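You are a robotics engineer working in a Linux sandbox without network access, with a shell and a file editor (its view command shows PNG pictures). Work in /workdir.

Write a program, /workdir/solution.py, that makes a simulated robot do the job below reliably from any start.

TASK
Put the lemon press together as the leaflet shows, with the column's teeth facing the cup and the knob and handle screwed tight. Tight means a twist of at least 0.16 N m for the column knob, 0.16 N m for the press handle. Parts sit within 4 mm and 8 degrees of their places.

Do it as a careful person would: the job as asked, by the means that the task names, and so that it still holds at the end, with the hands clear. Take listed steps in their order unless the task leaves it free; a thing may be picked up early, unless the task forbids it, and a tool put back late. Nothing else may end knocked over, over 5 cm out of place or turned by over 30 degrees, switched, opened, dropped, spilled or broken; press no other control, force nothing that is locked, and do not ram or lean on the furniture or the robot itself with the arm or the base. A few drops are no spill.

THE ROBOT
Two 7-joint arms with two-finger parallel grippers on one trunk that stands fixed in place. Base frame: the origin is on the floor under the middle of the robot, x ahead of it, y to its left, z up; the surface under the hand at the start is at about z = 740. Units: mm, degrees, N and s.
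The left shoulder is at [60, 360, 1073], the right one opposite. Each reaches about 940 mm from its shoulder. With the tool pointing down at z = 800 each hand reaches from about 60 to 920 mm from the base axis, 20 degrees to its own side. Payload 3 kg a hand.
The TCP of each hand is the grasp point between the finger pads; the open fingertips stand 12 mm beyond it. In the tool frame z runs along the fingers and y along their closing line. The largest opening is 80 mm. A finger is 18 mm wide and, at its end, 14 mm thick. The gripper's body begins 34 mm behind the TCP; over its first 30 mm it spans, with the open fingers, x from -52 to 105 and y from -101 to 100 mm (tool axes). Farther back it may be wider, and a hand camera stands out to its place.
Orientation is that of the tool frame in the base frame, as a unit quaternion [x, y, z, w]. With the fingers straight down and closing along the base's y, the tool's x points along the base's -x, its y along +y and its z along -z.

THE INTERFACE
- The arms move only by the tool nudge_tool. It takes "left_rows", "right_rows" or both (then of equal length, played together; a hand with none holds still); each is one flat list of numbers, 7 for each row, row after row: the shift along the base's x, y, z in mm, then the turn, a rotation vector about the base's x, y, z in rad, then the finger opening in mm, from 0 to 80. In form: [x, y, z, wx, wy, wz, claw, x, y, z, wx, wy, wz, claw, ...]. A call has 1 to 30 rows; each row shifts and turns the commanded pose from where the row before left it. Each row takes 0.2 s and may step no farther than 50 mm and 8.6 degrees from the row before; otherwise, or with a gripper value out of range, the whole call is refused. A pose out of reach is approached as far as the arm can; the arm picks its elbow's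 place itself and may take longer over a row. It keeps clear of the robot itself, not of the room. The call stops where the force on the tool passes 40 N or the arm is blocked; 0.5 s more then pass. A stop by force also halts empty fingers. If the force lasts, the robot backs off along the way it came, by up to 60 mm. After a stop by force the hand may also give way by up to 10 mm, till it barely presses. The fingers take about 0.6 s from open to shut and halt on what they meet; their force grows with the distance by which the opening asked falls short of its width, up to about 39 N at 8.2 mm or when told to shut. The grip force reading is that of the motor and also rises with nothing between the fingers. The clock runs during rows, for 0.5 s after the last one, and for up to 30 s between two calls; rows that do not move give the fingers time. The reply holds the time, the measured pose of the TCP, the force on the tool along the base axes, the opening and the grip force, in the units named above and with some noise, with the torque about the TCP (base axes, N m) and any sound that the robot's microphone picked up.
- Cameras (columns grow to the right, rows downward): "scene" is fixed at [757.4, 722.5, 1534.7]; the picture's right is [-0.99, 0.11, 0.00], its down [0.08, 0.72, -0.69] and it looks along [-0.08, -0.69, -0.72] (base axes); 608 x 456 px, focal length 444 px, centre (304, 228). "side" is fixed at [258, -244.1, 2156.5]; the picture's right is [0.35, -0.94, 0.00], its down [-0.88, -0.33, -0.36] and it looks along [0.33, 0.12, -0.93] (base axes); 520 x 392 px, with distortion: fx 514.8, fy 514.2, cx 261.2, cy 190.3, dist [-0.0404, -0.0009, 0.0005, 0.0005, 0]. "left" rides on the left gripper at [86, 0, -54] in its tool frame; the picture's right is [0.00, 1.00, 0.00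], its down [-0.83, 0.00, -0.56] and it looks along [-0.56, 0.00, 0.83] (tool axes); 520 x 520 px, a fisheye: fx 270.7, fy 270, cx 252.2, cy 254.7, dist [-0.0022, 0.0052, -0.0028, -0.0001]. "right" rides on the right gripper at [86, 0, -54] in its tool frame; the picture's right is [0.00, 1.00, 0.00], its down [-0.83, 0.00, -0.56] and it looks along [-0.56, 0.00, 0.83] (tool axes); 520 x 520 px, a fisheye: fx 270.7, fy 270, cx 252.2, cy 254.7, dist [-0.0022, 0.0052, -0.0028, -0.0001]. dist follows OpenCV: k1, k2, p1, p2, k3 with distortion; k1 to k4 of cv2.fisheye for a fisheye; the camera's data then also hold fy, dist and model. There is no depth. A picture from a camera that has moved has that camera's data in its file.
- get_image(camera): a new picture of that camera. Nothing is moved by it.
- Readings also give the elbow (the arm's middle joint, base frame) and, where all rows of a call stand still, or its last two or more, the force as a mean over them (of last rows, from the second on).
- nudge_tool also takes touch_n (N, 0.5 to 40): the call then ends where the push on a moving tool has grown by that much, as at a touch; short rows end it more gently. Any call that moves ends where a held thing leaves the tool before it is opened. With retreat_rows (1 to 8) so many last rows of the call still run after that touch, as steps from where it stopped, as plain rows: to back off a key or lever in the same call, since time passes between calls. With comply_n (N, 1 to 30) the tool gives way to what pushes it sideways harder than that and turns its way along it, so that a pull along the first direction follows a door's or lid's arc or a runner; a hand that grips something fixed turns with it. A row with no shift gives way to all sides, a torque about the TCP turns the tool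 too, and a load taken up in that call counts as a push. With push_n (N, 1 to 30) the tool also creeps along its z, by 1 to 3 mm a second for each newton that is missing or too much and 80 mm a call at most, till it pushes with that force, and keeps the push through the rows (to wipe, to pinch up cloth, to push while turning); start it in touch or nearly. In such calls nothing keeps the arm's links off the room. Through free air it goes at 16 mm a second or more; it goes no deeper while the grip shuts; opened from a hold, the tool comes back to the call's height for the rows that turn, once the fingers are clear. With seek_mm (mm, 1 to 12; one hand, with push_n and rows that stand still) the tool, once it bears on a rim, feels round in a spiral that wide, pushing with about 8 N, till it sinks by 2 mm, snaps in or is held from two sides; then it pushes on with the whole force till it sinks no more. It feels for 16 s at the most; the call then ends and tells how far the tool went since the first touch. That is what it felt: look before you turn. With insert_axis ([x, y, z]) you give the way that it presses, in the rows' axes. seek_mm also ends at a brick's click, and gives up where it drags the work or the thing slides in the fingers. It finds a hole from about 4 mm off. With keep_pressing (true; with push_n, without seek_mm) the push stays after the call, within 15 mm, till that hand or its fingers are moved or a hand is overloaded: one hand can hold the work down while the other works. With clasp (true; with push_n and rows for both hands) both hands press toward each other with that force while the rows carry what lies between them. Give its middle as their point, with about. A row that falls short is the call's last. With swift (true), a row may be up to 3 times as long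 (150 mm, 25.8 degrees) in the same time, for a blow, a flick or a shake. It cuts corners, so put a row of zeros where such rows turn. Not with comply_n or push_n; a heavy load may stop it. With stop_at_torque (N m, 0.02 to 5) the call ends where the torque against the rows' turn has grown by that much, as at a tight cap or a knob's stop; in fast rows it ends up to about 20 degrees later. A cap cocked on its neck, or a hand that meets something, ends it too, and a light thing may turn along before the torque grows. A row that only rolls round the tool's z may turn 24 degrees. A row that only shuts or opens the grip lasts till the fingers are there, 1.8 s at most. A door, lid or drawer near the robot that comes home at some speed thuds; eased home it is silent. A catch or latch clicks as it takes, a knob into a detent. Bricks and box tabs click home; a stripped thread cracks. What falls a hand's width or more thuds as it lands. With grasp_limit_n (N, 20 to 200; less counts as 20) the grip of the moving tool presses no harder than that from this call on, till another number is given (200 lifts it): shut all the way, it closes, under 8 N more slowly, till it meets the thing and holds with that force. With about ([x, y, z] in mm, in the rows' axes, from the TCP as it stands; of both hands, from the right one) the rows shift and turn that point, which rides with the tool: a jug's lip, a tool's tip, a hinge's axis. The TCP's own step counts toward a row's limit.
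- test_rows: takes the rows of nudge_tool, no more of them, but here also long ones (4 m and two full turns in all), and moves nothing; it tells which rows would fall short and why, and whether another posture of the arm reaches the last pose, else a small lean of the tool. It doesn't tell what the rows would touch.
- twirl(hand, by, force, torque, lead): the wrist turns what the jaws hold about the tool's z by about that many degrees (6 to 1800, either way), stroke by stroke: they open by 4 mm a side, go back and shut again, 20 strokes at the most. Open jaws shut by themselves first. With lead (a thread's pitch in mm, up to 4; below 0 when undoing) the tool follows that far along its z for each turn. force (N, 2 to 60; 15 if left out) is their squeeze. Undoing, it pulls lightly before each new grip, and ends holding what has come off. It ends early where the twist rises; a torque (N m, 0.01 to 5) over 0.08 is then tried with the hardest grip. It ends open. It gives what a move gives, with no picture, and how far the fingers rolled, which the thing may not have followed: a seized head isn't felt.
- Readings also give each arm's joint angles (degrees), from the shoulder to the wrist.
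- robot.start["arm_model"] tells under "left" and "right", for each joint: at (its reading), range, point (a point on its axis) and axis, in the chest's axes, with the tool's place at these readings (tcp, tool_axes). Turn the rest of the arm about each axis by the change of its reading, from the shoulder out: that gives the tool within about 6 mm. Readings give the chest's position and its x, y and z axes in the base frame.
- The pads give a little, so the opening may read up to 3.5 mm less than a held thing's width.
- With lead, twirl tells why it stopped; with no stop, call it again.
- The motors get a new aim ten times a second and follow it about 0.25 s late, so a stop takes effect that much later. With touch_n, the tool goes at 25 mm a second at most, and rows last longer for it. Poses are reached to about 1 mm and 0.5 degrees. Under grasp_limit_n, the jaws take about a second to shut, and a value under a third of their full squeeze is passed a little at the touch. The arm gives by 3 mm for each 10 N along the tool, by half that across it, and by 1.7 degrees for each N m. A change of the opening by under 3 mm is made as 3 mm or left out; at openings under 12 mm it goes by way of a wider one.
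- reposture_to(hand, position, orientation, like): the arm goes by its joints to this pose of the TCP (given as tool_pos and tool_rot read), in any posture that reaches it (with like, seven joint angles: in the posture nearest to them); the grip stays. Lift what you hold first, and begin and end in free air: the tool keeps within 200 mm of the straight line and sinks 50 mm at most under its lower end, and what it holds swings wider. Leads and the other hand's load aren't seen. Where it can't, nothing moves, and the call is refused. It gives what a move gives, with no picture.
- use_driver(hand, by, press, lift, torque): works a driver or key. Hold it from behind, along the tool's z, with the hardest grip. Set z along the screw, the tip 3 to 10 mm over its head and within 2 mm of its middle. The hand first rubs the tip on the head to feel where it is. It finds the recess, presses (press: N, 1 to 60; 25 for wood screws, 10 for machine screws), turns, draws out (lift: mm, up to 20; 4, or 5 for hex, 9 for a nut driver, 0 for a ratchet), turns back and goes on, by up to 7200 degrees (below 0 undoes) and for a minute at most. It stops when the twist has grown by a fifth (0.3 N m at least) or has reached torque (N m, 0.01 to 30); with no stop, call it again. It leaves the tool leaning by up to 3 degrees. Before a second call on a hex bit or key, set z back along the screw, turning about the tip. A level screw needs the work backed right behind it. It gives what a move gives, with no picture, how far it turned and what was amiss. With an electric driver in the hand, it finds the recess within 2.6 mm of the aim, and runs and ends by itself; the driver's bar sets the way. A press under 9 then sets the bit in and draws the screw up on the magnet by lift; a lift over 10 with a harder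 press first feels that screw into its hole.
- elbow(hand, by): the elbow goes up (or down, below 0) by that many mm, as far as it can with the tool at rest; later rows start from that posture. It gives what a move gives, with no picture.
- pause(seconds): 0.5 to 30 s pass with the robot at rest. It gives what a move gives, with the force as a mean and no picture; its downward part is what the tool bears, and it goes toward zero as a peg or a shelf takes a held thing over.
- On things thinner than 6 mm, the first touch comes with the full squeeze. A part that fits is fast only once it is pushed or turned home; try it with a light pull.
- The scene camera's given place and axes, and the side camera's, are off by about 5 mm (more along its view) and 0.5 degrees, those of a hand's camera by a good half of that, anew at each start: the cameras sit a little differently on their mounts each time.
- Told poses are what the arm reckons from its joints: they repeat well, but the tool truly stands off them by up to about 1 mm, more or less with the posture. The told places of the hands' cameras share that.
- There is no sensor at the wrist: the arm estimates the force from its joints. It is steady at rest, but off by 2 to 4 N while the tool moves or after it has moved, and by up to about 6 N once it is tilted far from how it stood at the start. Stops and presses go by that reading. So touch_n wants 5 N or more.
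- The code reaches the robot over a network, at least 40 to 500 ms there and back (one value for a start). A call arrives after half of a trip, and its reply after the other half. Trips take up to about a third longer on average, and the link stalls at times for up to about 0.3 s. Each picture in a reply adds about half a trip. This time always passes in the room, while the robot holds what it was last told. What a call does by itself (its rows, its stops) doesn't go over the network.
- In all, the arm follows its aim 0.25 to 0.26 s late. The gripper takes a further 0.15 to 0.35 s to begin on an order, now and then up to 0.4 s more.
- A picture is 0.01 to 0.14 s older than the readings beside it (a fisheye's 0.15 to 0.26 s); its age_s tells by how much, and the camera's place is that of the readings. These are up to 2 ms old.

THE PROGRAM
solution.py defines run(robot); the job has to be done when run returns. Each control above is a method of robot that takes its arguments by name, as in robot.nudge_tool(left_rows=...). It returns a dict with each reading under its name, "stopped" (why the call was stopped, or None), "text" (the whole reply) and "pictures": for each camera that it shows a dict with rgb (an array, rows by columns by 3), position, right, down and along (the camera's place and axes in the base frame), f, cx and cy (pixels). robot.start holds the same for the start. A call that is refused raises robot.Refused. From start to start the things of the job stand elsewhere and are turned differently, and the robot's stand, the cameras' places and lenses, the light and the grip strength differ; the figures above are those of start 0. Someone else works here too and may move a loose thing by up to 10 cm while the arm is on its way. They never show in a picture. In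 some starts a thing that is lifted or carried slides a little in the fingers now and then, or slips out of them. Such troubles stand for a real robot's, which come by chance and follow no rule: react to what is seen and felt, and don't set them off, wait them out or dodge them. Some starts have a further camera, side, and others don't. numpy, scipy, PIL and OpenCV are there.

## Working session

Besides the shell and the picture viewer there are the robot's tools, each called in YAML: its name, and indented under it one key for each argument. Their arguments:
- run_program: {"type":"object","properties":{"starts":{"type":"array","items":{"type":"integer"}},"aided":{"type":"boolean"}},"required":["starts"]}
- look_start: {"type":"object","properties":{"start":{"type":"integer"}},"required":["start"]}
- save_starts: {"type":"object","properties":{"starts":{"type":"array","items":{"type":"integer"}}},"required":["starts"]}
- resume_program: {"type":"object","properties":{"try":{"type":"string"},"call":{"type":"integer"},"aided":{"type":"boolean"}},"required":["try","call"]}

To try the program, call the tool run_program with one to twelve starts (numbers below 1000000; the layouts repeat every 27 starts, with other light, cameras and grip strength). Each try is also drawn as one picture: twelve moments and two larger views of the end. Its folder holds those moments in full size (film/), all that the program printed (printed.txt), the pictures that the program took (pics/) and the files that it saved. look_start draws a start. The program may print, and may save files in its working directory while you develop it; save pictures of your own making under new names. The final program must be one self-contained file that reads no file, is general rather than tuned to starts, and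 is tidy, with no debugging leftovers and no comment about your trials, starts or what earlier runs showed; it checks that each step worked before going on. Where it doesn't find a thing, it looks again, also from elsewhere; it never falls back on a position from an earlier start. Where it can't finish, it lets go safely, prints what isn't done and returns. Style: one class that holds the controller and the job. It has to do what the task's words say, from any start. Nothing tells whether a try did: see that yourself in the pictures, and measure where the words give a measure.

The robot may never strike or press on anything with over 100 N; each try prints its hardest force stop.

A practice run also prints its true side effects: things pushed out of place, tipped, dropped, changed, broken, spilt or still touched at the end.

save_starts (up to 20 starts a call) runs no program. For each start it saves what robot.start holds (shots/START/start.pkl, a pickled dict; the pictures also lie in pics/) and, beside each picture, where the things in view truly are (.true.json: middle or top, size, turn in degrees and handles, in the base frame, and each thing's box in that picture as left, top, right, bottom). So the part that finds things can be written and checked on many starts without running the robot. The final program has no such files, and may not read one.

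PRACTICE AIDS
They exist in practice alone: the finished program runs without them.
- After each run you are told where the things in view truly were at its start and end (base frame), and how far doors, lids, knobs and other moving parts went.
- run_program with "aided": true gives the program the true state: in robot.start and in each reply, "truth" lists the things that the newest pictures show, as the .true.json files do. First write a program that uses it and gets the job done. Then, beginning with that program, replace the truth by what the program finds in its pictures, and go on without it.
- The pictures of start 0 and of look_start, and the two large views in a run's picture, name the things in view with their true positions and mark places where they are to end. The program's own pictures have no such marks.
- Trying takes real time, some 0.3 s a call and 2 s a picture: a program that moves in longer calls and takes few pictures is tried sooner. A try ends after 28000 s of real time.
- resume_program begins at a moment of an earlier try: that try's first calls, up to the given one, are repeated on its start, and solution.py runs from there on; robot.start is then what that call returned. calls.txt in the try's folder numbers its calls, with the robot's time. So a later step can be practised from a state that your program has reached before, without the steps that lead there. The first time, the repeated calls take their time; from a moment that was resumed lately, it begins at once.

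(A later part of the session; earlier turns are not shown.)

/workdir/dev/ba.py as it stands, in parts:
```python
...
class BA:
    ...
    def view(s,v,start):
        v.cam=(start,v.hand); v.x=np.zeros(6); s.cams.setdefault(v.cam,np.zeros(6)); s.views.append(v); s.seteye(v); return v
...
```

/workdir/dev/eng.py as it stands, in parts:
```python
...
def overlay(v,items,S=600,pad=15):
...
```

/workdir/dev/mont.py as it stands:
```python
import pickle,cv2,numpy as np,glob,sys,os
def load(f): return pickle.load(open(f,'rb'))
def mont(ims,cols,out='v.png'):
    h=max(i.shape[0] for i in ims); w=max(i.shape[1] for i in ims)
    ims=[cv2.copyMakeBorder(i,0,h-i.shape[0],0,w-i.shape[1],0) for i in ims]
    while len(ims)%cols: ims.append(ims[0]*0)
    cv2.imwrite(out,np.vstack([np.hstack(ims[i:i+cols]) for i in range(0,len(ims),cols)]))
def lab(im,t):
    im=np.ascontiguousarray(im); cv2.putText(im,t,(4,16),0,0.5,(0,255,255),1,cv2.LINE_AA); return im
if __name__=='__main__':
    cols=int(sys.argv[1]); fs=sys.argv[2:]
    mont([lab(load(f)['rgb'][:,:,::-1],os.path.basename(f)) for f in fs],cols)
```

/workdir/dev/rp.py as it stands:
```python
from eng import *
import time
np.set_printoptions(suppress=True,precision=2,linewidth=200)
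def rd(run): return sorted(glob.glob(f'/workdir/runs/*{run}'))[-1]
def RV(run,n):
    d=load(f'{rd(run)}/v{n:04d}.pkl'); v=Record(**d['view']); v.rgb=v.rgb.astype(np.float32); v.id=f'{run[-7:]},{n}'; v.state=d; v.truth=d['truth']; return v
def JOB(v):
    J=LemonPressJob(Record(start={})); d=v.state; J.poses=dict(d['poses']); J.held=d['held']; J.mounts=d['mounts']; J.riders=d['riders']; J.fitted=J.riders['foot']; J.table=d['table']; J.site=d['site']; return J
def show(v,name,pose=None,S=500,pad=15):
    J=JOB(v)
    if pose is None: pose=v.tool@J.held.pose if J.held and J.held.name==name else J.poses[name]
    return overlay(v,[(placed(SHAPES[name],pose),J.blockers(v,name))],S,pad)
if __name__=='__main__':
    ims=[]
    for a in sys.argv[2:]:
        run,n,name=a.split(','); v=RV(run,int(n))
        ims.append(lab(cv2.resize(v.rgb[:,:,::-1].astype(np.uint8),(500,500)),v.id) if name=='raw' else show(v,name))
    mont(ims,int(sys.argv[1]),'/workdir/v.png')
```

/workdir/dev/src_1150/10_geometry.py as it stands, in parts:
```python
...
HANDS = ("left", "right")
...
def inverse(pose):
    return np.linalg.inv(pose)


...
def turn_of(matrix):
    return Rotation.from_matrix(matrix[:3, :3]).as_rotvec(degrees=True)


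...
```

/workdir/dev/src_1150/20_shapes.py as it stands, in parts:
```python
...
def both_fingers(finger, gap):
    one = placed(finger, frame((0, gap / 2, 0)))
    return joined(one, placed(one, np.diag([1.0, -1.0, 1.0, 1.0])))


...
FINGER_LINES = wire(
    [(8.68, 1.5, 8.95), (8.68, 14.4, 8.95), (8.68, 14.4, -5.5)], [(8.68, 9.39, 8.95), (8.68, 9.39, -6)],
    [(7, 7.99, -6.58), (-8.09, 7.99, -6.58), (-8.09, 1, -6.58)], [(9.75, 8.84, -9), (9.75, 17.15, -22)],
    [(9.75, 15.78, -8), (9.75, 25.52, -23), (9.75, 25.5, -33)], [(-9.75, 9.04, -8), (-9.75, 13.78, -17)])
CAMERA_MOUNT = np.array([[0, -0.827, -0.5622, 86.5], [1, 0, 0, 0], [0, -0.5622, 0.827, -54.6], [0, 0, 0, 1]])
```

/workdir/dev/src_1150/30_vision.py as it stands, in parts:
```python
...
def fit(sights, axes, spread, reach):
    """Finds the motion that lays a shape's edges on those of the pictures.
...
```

View /workdir/runs/058_start191/film.png

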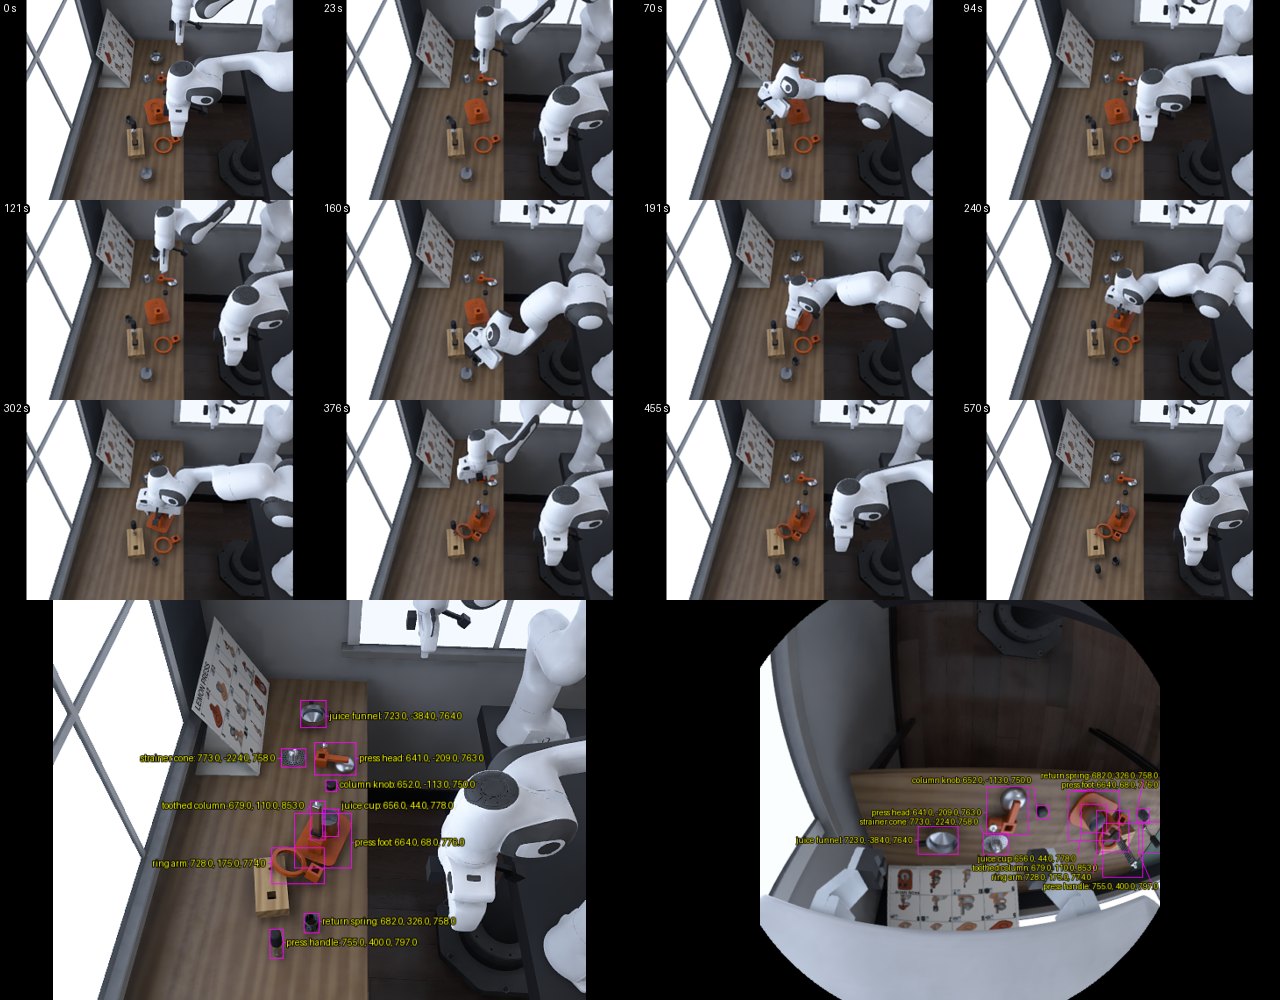

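View /workdir/runs/058_start193/film.png

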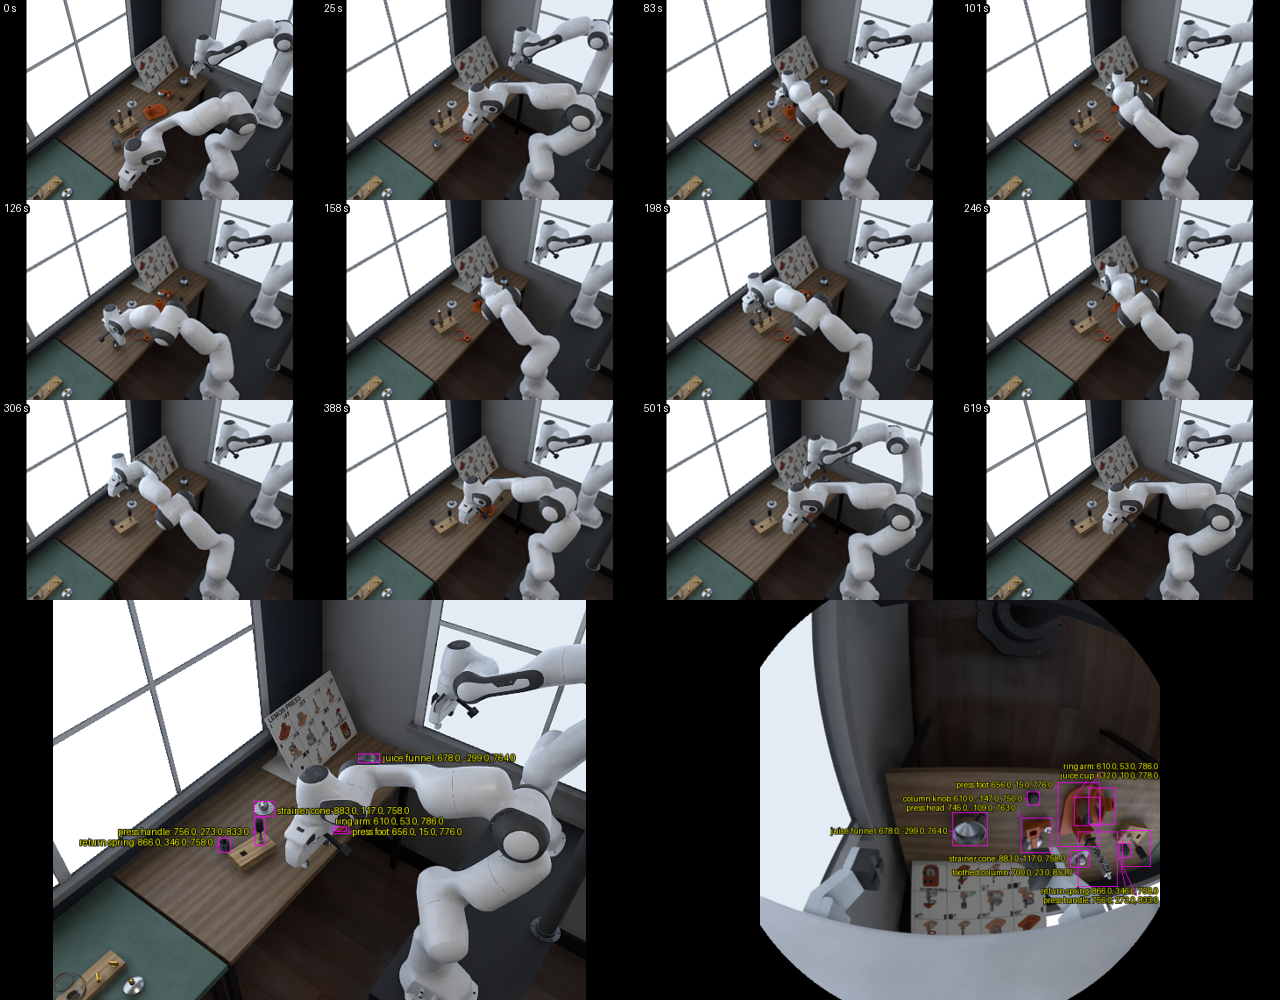

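```bash
cd /workdir/dev; cat eng.py | head -60; cat > t81.py <<'EOF'
from rp import *
import json
TOLD=np.array([[0,-0.83,-0.56,86],[1,0,0,0],[0,-0.56,0.83,-54],[0,0,0,1.]])
def CV(run,n,gap=80,mount=None):
    f=glob.glob(f'{rd(run)}/pics/{n:03d}_*t.json')[0]; j=json.load(open(f)); hand=f.split('_')[-1][:-5]
    j0=json.load(open(f'{rd(run)}/pics/000_{hand}.json'))
    def cam(j):
        m=np.eye(4); m[:3,0],m[:3,1],m[:3,2],m[:3,3]=j['right'],j['down'],j['along'],j['position']; u,_,vt=np.linalg.svd(m[:3,:3]); m[:3,:3]=u@vt; return m
    return Record(rgb=cv2.imread(f[:-4]+'png')[:,:,::-1].astype(np.float32),hand=hand,cam=cam(j),cam0=cam(j0),gap=gap,dist=j['dist'],focal=np.array([j['f'],j['fy']]),centre=np.array([j['cx'],j['cy']]),id=f'{run[-3:]},{n}')
if __name__=='__main__':
    run=sys.argv[1]
    mont([lab(CV(run,int(n)).rgb[:,:,::-1].astype(np.uint8).copy(),n) for n in sys.argv[3:]],int(sys.argv[2]),'/workdir/v.png')
EOF
python3 t81.py 058_start187 3 18 20 23 25 5 7; ls ../runs/058_start191/pics | grep png | tail -36 | tr '\n' ' '; echo; ls ../runs/058_start193/pics | grep png | tail -36 | tr '\n' ' '; awk '{print $4}' ../runs/058_start189/calls.txt | uniq -c | tail -70 | tr '\n' ' '
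```

```text
import sys,re,glob,pickle,os
sys.path.insert(0,'/workdir/dev'); sys.path.insert(0,'/workdir')
from mont import *
for f in ('10_geometry','20_shapes','25_consts','30_vision','40_search','50_plan','60_job'): exec(compile(open(f'/workdir/src/{f}.py').read(),f,'exec'))
def parse(path='/workdir/dev/shapes_src.txt'):
    out={}
    for m in re.finditer(r'^(\w+) = (.*?)(?=^\w+ = |\Z)',open(path).read(),re.S|re.M):
        names={}; vals=[]; labs=[]
        def sub(k):
            t=k.group(1)
            if t in names: return f'P[{names[t]}]'
            n,_,v=t.rpartition('='); vals.append(float(v)); labs.append(n)
            if n: names[n]=len(vals)-1
            return f'P[{len(vals)-1}]'
        out[m.group(1)]=Record(code=re.sub(r'\{([^}]*)\}',sub,m.group(2)).strip(),vals=np.array(vals),labs=labs,text=m.group(2))
    return out
def build(s,P=None): return eval(s.code,globals(),{'P':s.vals if P is None else P})
def retext(s):
    it=iter(s.vals); seen=set()
    def sub(k):
        t=k.group(1)
        if t in seen: return k.group(0)
        n,_,v=t.rpartition('='); seen.add(n); return '{'+(n+'=' if n else '')+f'{next(it):.2f}'+'}'
    return re.sub(r'\{([^}]*)\}',sub,s.text)
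MOUNT=frame((86.5,0,-54.6)); MOUNT[:3,:3]=np.array([[0,1,0],[-.827,0,-.5622],[-.5622,0,.827]]).T
def mkview(p):
    told=np.eye(4); told[:3,:3]=np.array([p['right'],p['down'],p['along']]).T; told[:3,3]=p['position']
    tool=np.eye(4); tool[:3,3],tool[:3,:3]=p['tool']
    return Record(rgb=p['rgb'].astype(np.float32),eye=tool@MOUNT,told=told,tool=tool,gap=p['gap'],hand=p['cam'],focal=np.array([p['f'],p['fy']]),centre=np.array([p['cx'],p['cy']]),dist=list(p['dist']),truth={t['name']:t for t in p.get('truth') or []})
def LV(run,n): v=mkview(load(glob.glob(f'/workdir/runs/{run}*/{n:03d}_*.pkl')[0])); v.id=f'{run},{n}'; return v
NAMES=dict(foot='press foot',cup='juice cup',column='toothed column',arm='ring arm',funnel='juice funnel',strainer='strainer cone',spring='return spring',head='press head',knob='column knob',handle='press handle',block='drying block',leaflet='press leaflet')
OFF={'foot':(0,45),'arm':(0,49),'funnel':(-11.5,0),'head':(-10.5,43.5)}
def tpose(n,t): return standing(*t['centre'][:2],t['foot_top_z'][0],t['yaw'])@frame((*OFF.get(n,(0,0)),0))
def hand_faces(v):
    g=v.gap/2
    s=joined(box(0,-11,11,g-1,g+16,-12,13.5),box(0,-11,11,-g-16,-g+1,-12,13.5),box(0,-12,12,g+5,g+28,-40,-8),box(0,-12,12,-g-28,-g-5,-40,-8),box(0,-30,23,-104,104,-50,-35))
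    return apply(v.tool,s.faces)
def overlay(v,items,S=600,pad=15):
    pts=[]
    for shape,bl in items:
        e=visible_edges(shape,v,bl)
        if len(e.points): o,c=nearest_edge(edge_strength(v,e,4)); pts.append(np.c_[e.pixels,o,c])
    pts=np.concatenate(pts) if pts else np.array([[0,0,9,0],[520,520,9,0.]])
    lo,hi=pts[:,:2].min(0)-pad,pts[:,:2].max(0)+pad; k=S/max(hi-lo); c=(lo+hi)/2
    M=np.array([[k,0,S/2-k*c[0]],[0,k,S/2-k*c[1]]])
    im=cv2.warpAffine(np.ascontiguousarray(v.rgb[:,:,::-1]).astype(np.uint8),M,(S,S),flags=cv2.INTER_CUBIC)
    for x,y,o,cl in pts:
        col=(255,255,0) if cl<.15 else (0,255,0) if abs(o)<.8 else (255,0,255)
        cv2.circle(im,tuple(np.rint((M@[x,y,1])*16).astype(int)),20,col,-1,cv2.LINE_AA,4)
    return lab(im,getattr(v,'id',''))
258_right.png 260_right.png 263_right.png 265_right.png 267_right.png 269_right.png 272_right.png 278_left.png 279_left.png 287_left.png 291_left.png 296_left.png 302_left.png 304_left.png 309_left.png 311_left.png 313_left.png 315_left.png 319_right.png 321_right.png 323_right.png 325_right.png 328_right.png 330_right.png 332_right.png 337_left.png 339_left.png 341_left.png 343_left.png 347_right.png 349_right.png 351_right.png 353_right.png 356_right.png 358_right.png 360_right.png 
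210_right.png 212_right.png 215_right.png 220_left.png 222_left.png 224_left.png 226_left.png 231_right.png 233_right.png 237_right.png 240_right.png 242_right.png 244_right.png 248_right.png 253_left.png 255_left.png 257_left.png 259_left.png 264_right.png 266_right.png 269_right.png 273_right.png 275_right.png 277_right.png 280_right.png 286_left.png 288_left.png 290_left.png 292_left.png 297_right.png 300_right.png 303_right.png 307_right.png 310_right.png 312_right.png 315_right.png       4 nudge_tool       1 get_image       2 nudge_tool       1 get_image       1 nudge_tool       1 get_image       1 nudge_tool       1 get_image       5 nudge_tool       1 pause       5 nudge_tool       1 get_image       1 nudge_tool       1 get_image       1 nudge_tool       1 get_image       1 nudge_tool       1 get_image       1 nudge_tool       1 get_image       1 nudge_tool       1 reposture_to       1 test_rows       2 nudge_tool       2 get_image       7 nudge_tool       1 get_image       3 nudge_tool       1 get_image       1 nudge_tool       1 get_image       1 nudge_tool       1 get_image       5 nudge_tool       1 pause     167 nudge_tool       1 get_image       1 nudge_tool       1 get_image       2 nudge_tool       1 get_image       1 nudge_tool       1 get_image       1 nudge_tool       1 get_image       1 nudge_tool       1 reposture_to       1 test_rows       3 nudge_tool       2 get_image       6 nudge_tool       1 get_image       3 nudge_tool       1 get_image       1 nudge_tool       1 get_image       2 nudge_tool       1 get_image     124 nudge_tool       1 get_image       1 nudge_tool       1 get_image       1 nudge_tool       1 get_image       1 nudge_tool       1 get_image       1 nudge_tool       1 get_image       1 nudge_tool       1 reposture_to 
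```

View /workdir/v.png

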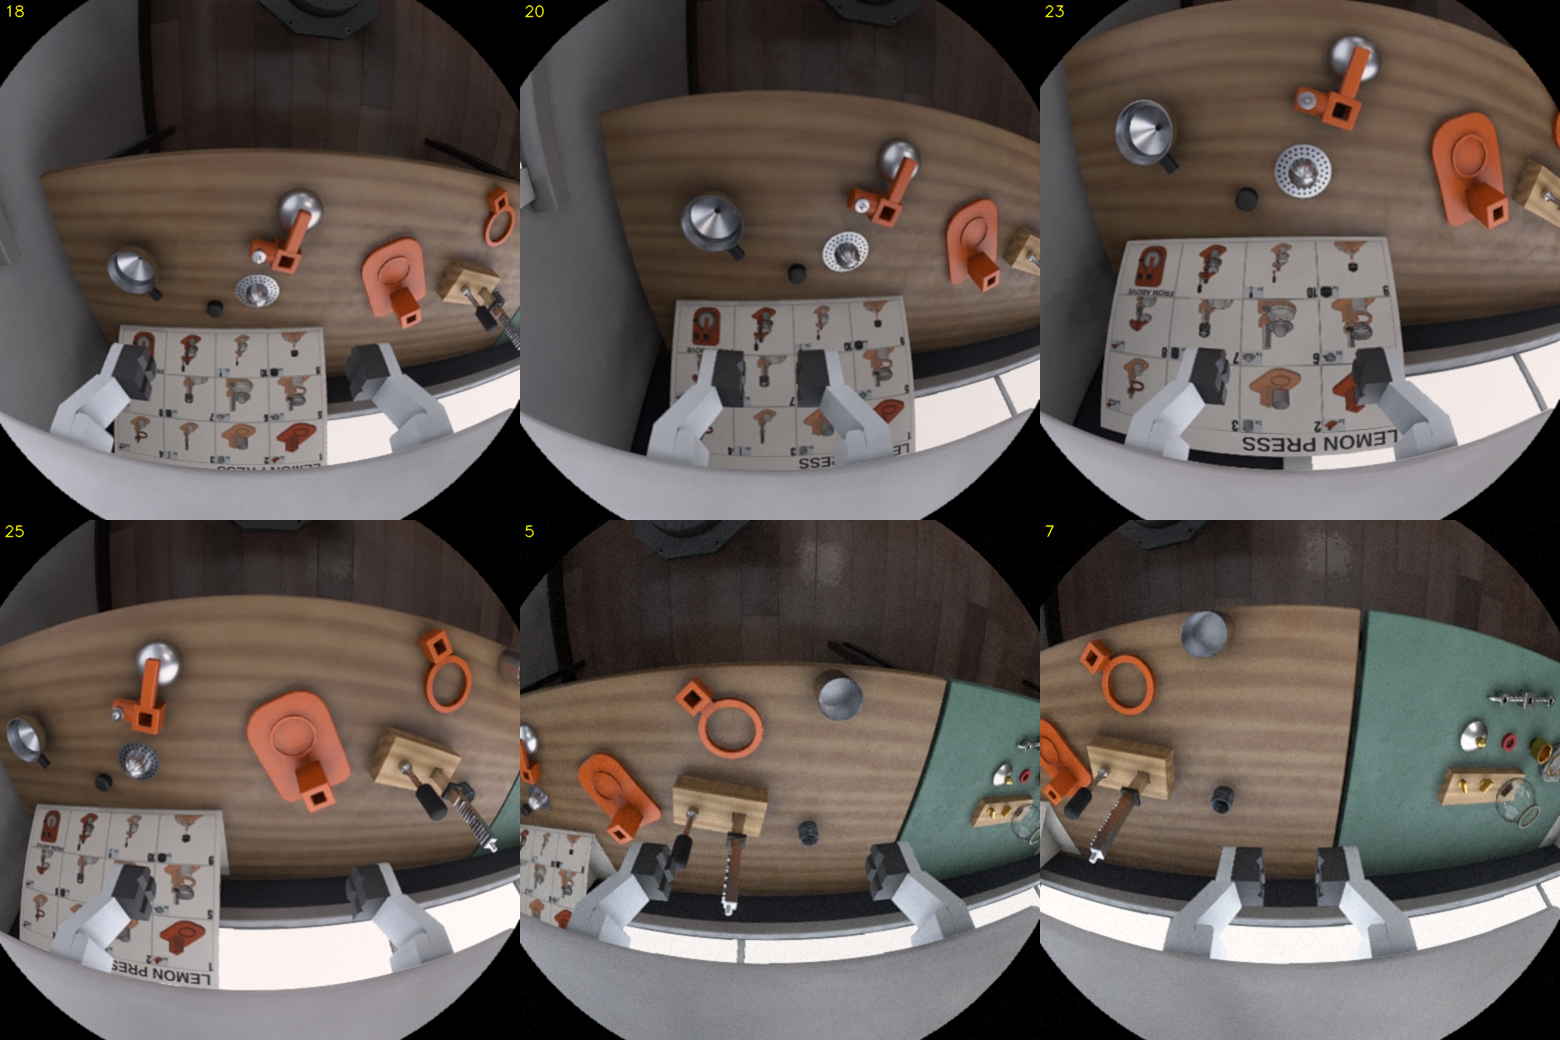

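```bash
cd /workdir/dev; cat > t82.py <<'EOF'
from t81 import *
def V(run,n,gap=80):
    v=CV(run,n,gap); v.tool=v.cam@inverse(CAMERA_MOUNT); v.eye=v.cam; return v
def cal(views,spread=(1.9, 1.9, 4.5, 0.2, 0.2, 0.2),reach=20):
    sights = [(Record(**{**vars(view), "eye": CAMERA_MOUNT}), both_fingers(FINGER_LINES, view.gap), []) for view in views]
    return fit(sights, CAMERA_MOUNT, spread, reach)
if __name__=='__main__':
    for ids in ((5,7,10,12),(18,20,23,25),(44,46,49,51),(69,71,74,76)):
        vs=[V('058_start187',n,g) for n,g in zip(ids,(80,20,50,80))]
        r=cal(vs); m=inverse(r.motion)@CAMERA_MOUNT; print(ids,round(r.match,3),(inverse(CAMERA_MOUNT)@m)[:3,3],turn_of(r.motion))
        if ids[0]==18:
            ims=[overlay(Record(**{**vars(v),'eye':m}),[(both_fingers(FINGER_LINES,v.gap),[])],780) for v in vs]
    mont(ims,2,'/workdir/v.png')
    for d in sorted(glob.glob('/workdir/runs/05[28]_start*')):
        run=os.path.basename(d); out=[]
        for hand in HANDS:
            ids=sorted(int(os.path.basename(f).split('_')[0]) for f in glob.glob(f'{d}/pics/*_{hand}.png'))[1:5]
            r=cal([V(run,n,g) for n,g in zip(ids,(80,20,50,80))]); out.append(f'{r.match:.2f} {(inverse(CAMERA_MOUNT)@inverse(r.motion)@CAMERA_MOUNT)[:3,3].round(1)}')
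        print(run,*out)
EOF
OMP_NUM_THREADS=1 python3 t82.py
```

```text
(5, 7, 10, 12) 0.846 [0.41 2.53 1.39] [0.38 0.03 0.07]
(18, 20, 23, 25) 0.273 [ 0.7   0.76 -6.91] [ 0.04 -0.01 -0.03]
(44, 46, 49, 51) 0.29 [ 0.61  0.66 -6.65] [ 0.02 -0.03  0.02]
(69, 71, 74, 76) 0.297 [ 0.75  0.59 -7.27] [ 0.03  0.02 -0.04]
052_start132 0.84 [ 1.  -1.6  1.6] 0.81 [-3.5 -1.6 -3.5]
052_start133 0.87 [-1.5  2.   3.8] 0.85 [ 0.2  0.5 -2.9]
052_start134 0.83 [1.6 3.2 0.4] 0.86 [-2.1  0.6 -2.1]
052_start135 0.88 [-0.2  0.9 -1.4] 0.82 [-0.1  0.1  2.3]
052_start136 0.85 [-0.5  0.6 -3. ] 0.87 [1.2 0.6 2.5]
052_start137 0.85 [-0.2  1.5  2.8] 0.86 [ 3.   1.8 -0.2]
052_start138 0.79 [-1.   0.7 -1. ] 0.84 [-1.6  2.7  2.5]
052_start139 0.87 [ 0.2  0.9 -1.4] 0.83 [ 2.8  1.2 -1. ]
052_start140 0.83 [-0.4 -3.7  0.4] 0.84 [2.9 3.2 1.9]
052_start141 0.83 [ 2.3 -1.8 -0.6] 0.83 [-0.3  0.5  2.4]
052_start142 0.84 [ 1.2 -3.2  0.3] 0.83 [-0.3  0.2  1.8]
052_start143 0.81 [ 2.7 -1.7  0.7] 0.82 [0.6 1.3 0.9]
058_start186 0.82 [2.9 2.1 3.5] 0.86 [-1.1 -0.4 -2.9]
058_start187 0.85 [0.4 2.5 1.4] 0.27 [ 0.7  0.8 -6.9]
058_start188 0.87 [ 0.1  0.3 -3.5] 0.82 [ 0.5  2.1 -3.3]
058_start189 0.79 [0.6 1.5 0.7] 0.72 [-0.6  0.6  4.2]
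058_start190 0.84 [ 0.8 -1.5 -1.5] 0.84 [-1.1  1.   7.5]
058_start191 0.85 [-2.3  3.3  9.2] 0.80 [-0.3  0.6 -7.3]
058_start192 0.79 [-2.5  1.7  3.3] 0.85 [-3.9 -1.1  1. ]
058_start193 0.86 [ 1.  -0.7 -2.9] 0.80 [ 0.5  1.9 -2.8]
058_start194 0.79 [-0.1  1.5 -2.6] 0.77 [-0.6  1.2 -4.6]
058_start195 0.84 [ 0.5 -1.2  2.3] 0.77 [ 2.2 -0.9  0.8]
058_start196 0.87 [ 3.1  3.9 -1. ] 0.84 [1.2 1.9 2.2]
058_start197 0.86 [ 0.9  0.2 -3. ] 0.86 [-0.4 -0.8 -7.5]
```

View /workdir/v.png

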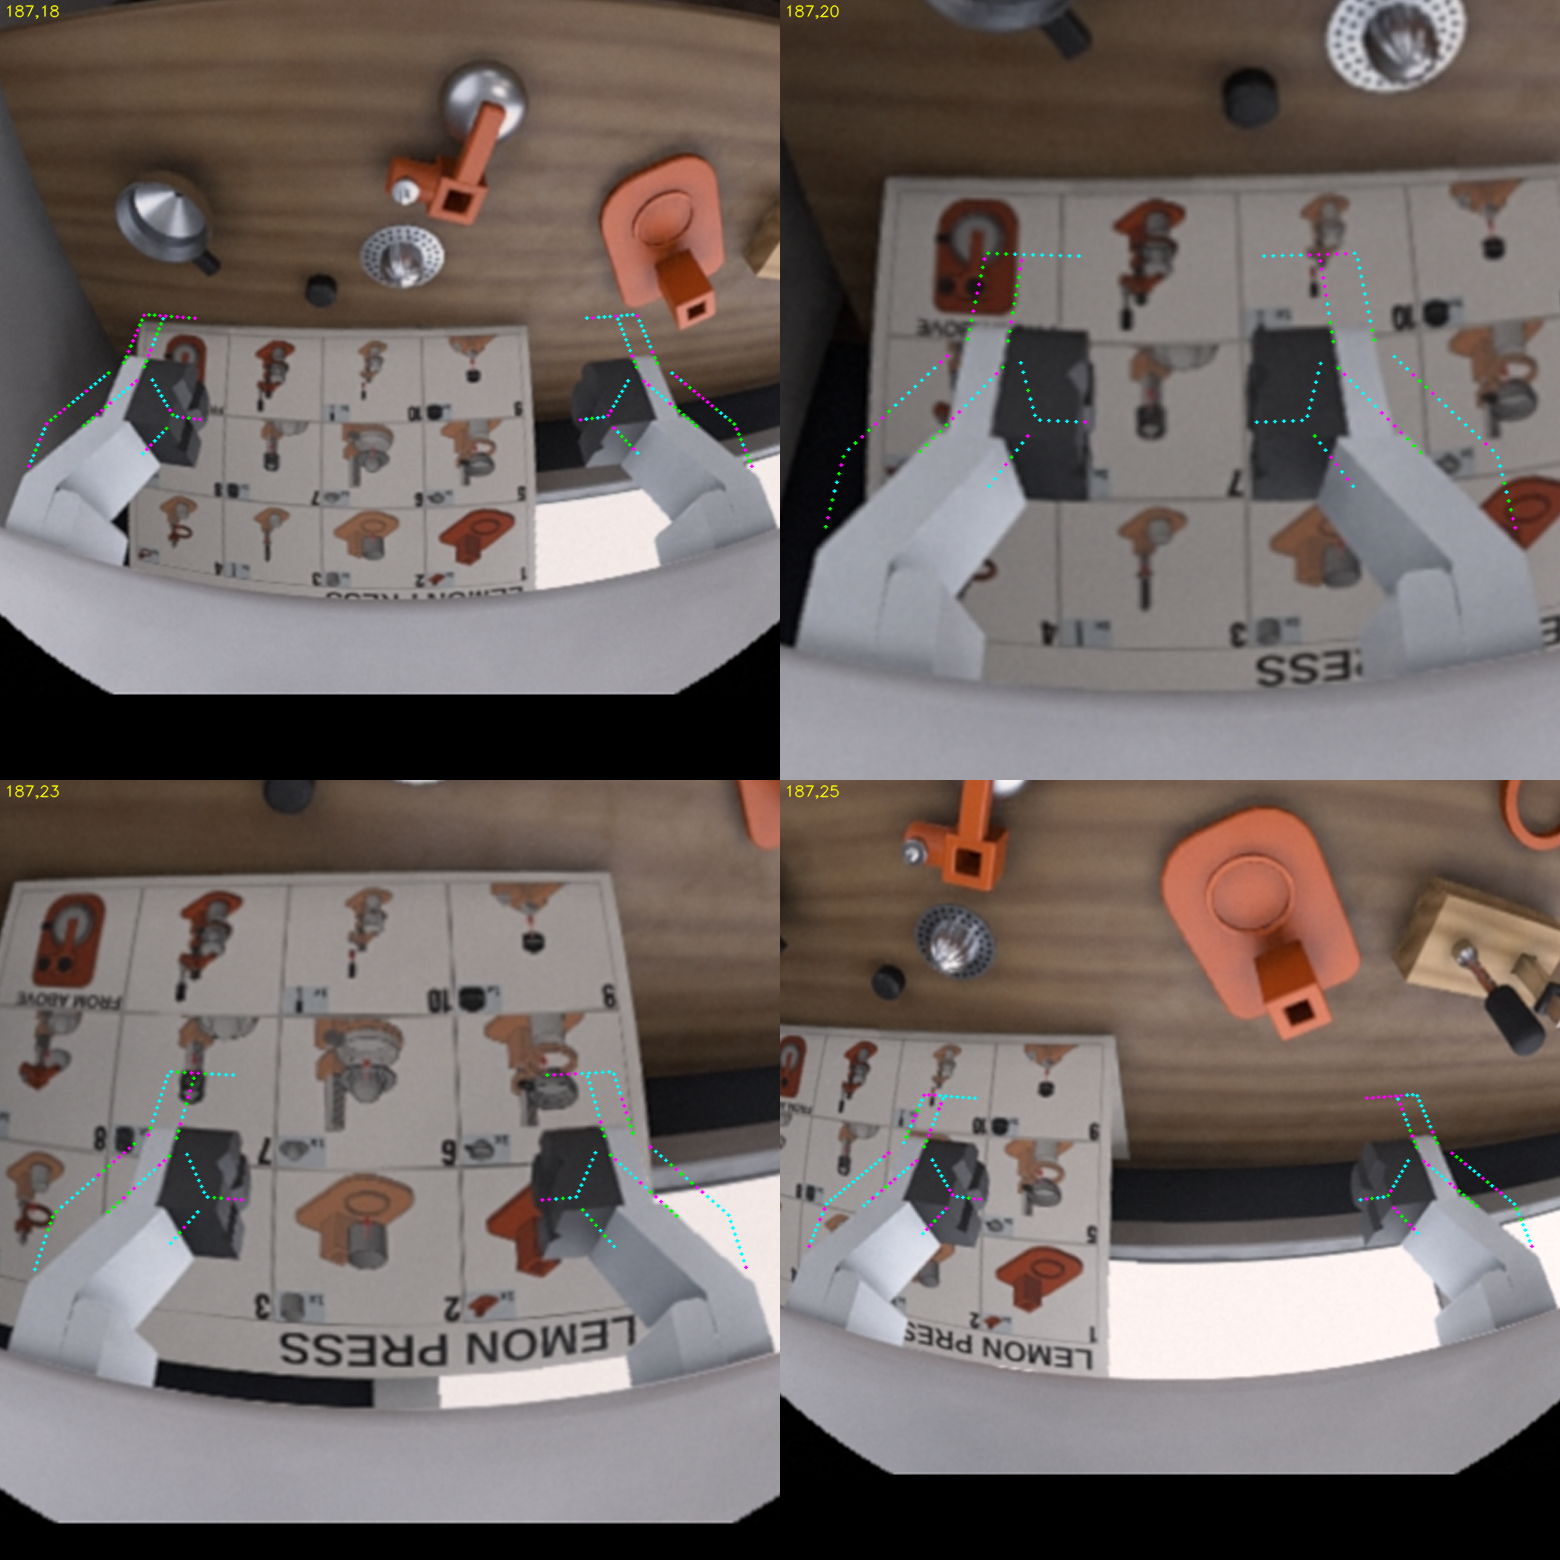

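```bash
cd /workdir/dev; cat > t83.py <<'EOF'
from t82 import *
for d in sorted(glob.glob('/workdir/runs/058_start*')):
    run=os.path.basename(d); out=[]
    for hand in HANDS:
        ids=sorted(int(os.path.basename(f).split('_')[0]) for f in glob.glob(f'{d}/pics/*_{hand}.png'))[1:5]
        vs=[V(run,n,g) for n,g in zip(ids,(80,20,50,80))]
        for sp,re in (((1.9,1.9,4.5),20),((4,4,7),45)):
            r=cal(vs,(*sp,.2,.2,.2),re); out.append(f'{r.match:.2f} {(inverse(CAMERA_MOUNT)@inverse(r.motion)@CAMERA_MOUNT)[:3,3].round(1)}')
    print(run,*out)
EOF
OMP_NUM_THREADS=1 python3 t83.py; python3 t81.py 058_start193 3 220 226 242 244 248 240;  cp ../v.png ../v2.png; python3 t81.py 058_start191 3 278 279 287 291 296 302 ; awk '{print $1,$2,$4}' ../runs/058_start189/calls.txt | awk '$3!="nudge_tool"&&$3!="get_image"{printf "%s:%s:%s ",$1,$2,substr($3,1,4)}'
```

```text
058_start186 0.82 [2.9 2.1 3.5] 0.82 [2.9 2.2 3.5] 0.86 [-1.1 -0.4 -2.9] 0.86 [-1.1 -0.4 -2.9]
058_start187 0.85 [0.4 2.5 1.4] 0.85 [0.4 2.6 1.4] 0.27 [ 0.7  0.8 -6.9] 0.84 [ 0.8 -5.5  3.4]
058_start188 0.87 [ 0.1  0.3 -3.5] 0.87 [ 0.1  0.3 -3.5] 0.82 [ 0.5  2.1 -3.3] 0.82 [ 0.5  2.2 -3.3]
058_start189 0.79 [0.6 1.5 0.7] 0.79 [0.7 1.6 0.7] 0.72 [-0.6  0.6  4.2] 0.72 [-0.6  0.6  4.2]
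058_start190 0.84 [ 0.8 -1.5 -1.5] 0.84 [ 0.8 -1.5 -1.5] 0.84 [-1.1  1.   7.5] 0.84 [-1.1  1.   7.5]
058_start191 0.85 [-2.3  3.3  9.2] 0.85 [-2.3  3.3  9.2] 0.80 [-0.3  0.6 -7.3] 0.80 [-0.3  0.7 -7.3]
058_start192 0.79 [-2.5  1.7  3.3] 0.79 [-2.5  1.8  3.3] 0.85 [-3.9 -1.1  1. ] 0.85 [-4.  -1.1  1. ]
058_start193 0.86 [ 1.  -0.7 -2.9] 0.86 [ 1.  -0.7 -2.9] 0.80 [ 0.5  1.9 -2.8] 0.80 [ 0.5  1.9 -2.9]
058_start194 0.79 [-0.1  1.5 -2.6] 0.79 [-0.1  1.5 -2.6] 0.77 [-0.6  1.2 -4.6] 0.77 [-0.6  1.2 -4.6]
058_start195 0.84 [ 0.5 -1.2  2.3] 0.84 [ 0.5 -1.2  2.3] 0.77 [ 2.2 -0.9  0.8] 0.77 [ 2.3 -0.9  0.8]
058_start196 0.87 [ 3.1  3.9 -1. ] 0.87 [ 3.2  4.  -1.1] 0.84 [1.2 1.9 2.2] 0.84 [1.2 2.  2.2]
058_start197 0.86 [ 0.9  0.2 -3. ] 0.86 [ 0.9  0.2 -3. ] 0.86 [-0.4 -0.8 -7.5] 0.86 [-0.4 -0.8 -7.5]
2:2.9:repo 12:19.1:repo 22:42.5:repo 23:72.8:test 40:103.1:paus 51:119.9:repo 52:121.0:test 76:160.4:paus 92:187.2:repo 93:188.3:test 118:232.2:paus 135:260.4:repo 136:261.6:test 173:329.9:repo 174:331.1:test 196:367.9:paus 213:397.7:repo 214:399.6:test 239:440.0:paus 257:470.5:repo 258:473.3:test 276:510.2:paus 293:538.4:repo 294:558.9:test 318:599.1:paus 336:632.7:repo 337:655.6:test 359:692.0:paus 538:1050.3:repo 539:1074.0:test 554:1100.8:paus 565:1117.3:repo 566:1118.1:test 588:1155.2:paus 597:1167.4:paus 725:1424.6:repo 726:1449.5:test 735:1534.0:twir 736:1600.0:twir 737:1633.3:twir 738:1635.1:paus 748:1652.6:paus 759:1669.4:repo 760:1672.7:test 769:1758.7:twir 770:1823.4:twir 771:1886.3:twir 772:1888.2:paus 782:1906.2:paus 794:1923.6:repo 795:1925.2:test 813:1957.6:paus 824:1974.8:repo 825:1976.0:test 846:2008.9:paus 862:2036.2:repo 863:2038.8:test 884:2076.2:paus 900:2103.5:repo 901:2123.7:test 927:2165.0:paus 1106:2528.5:repo 1107:2546.0:test 1263:2847.3:repo 
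```

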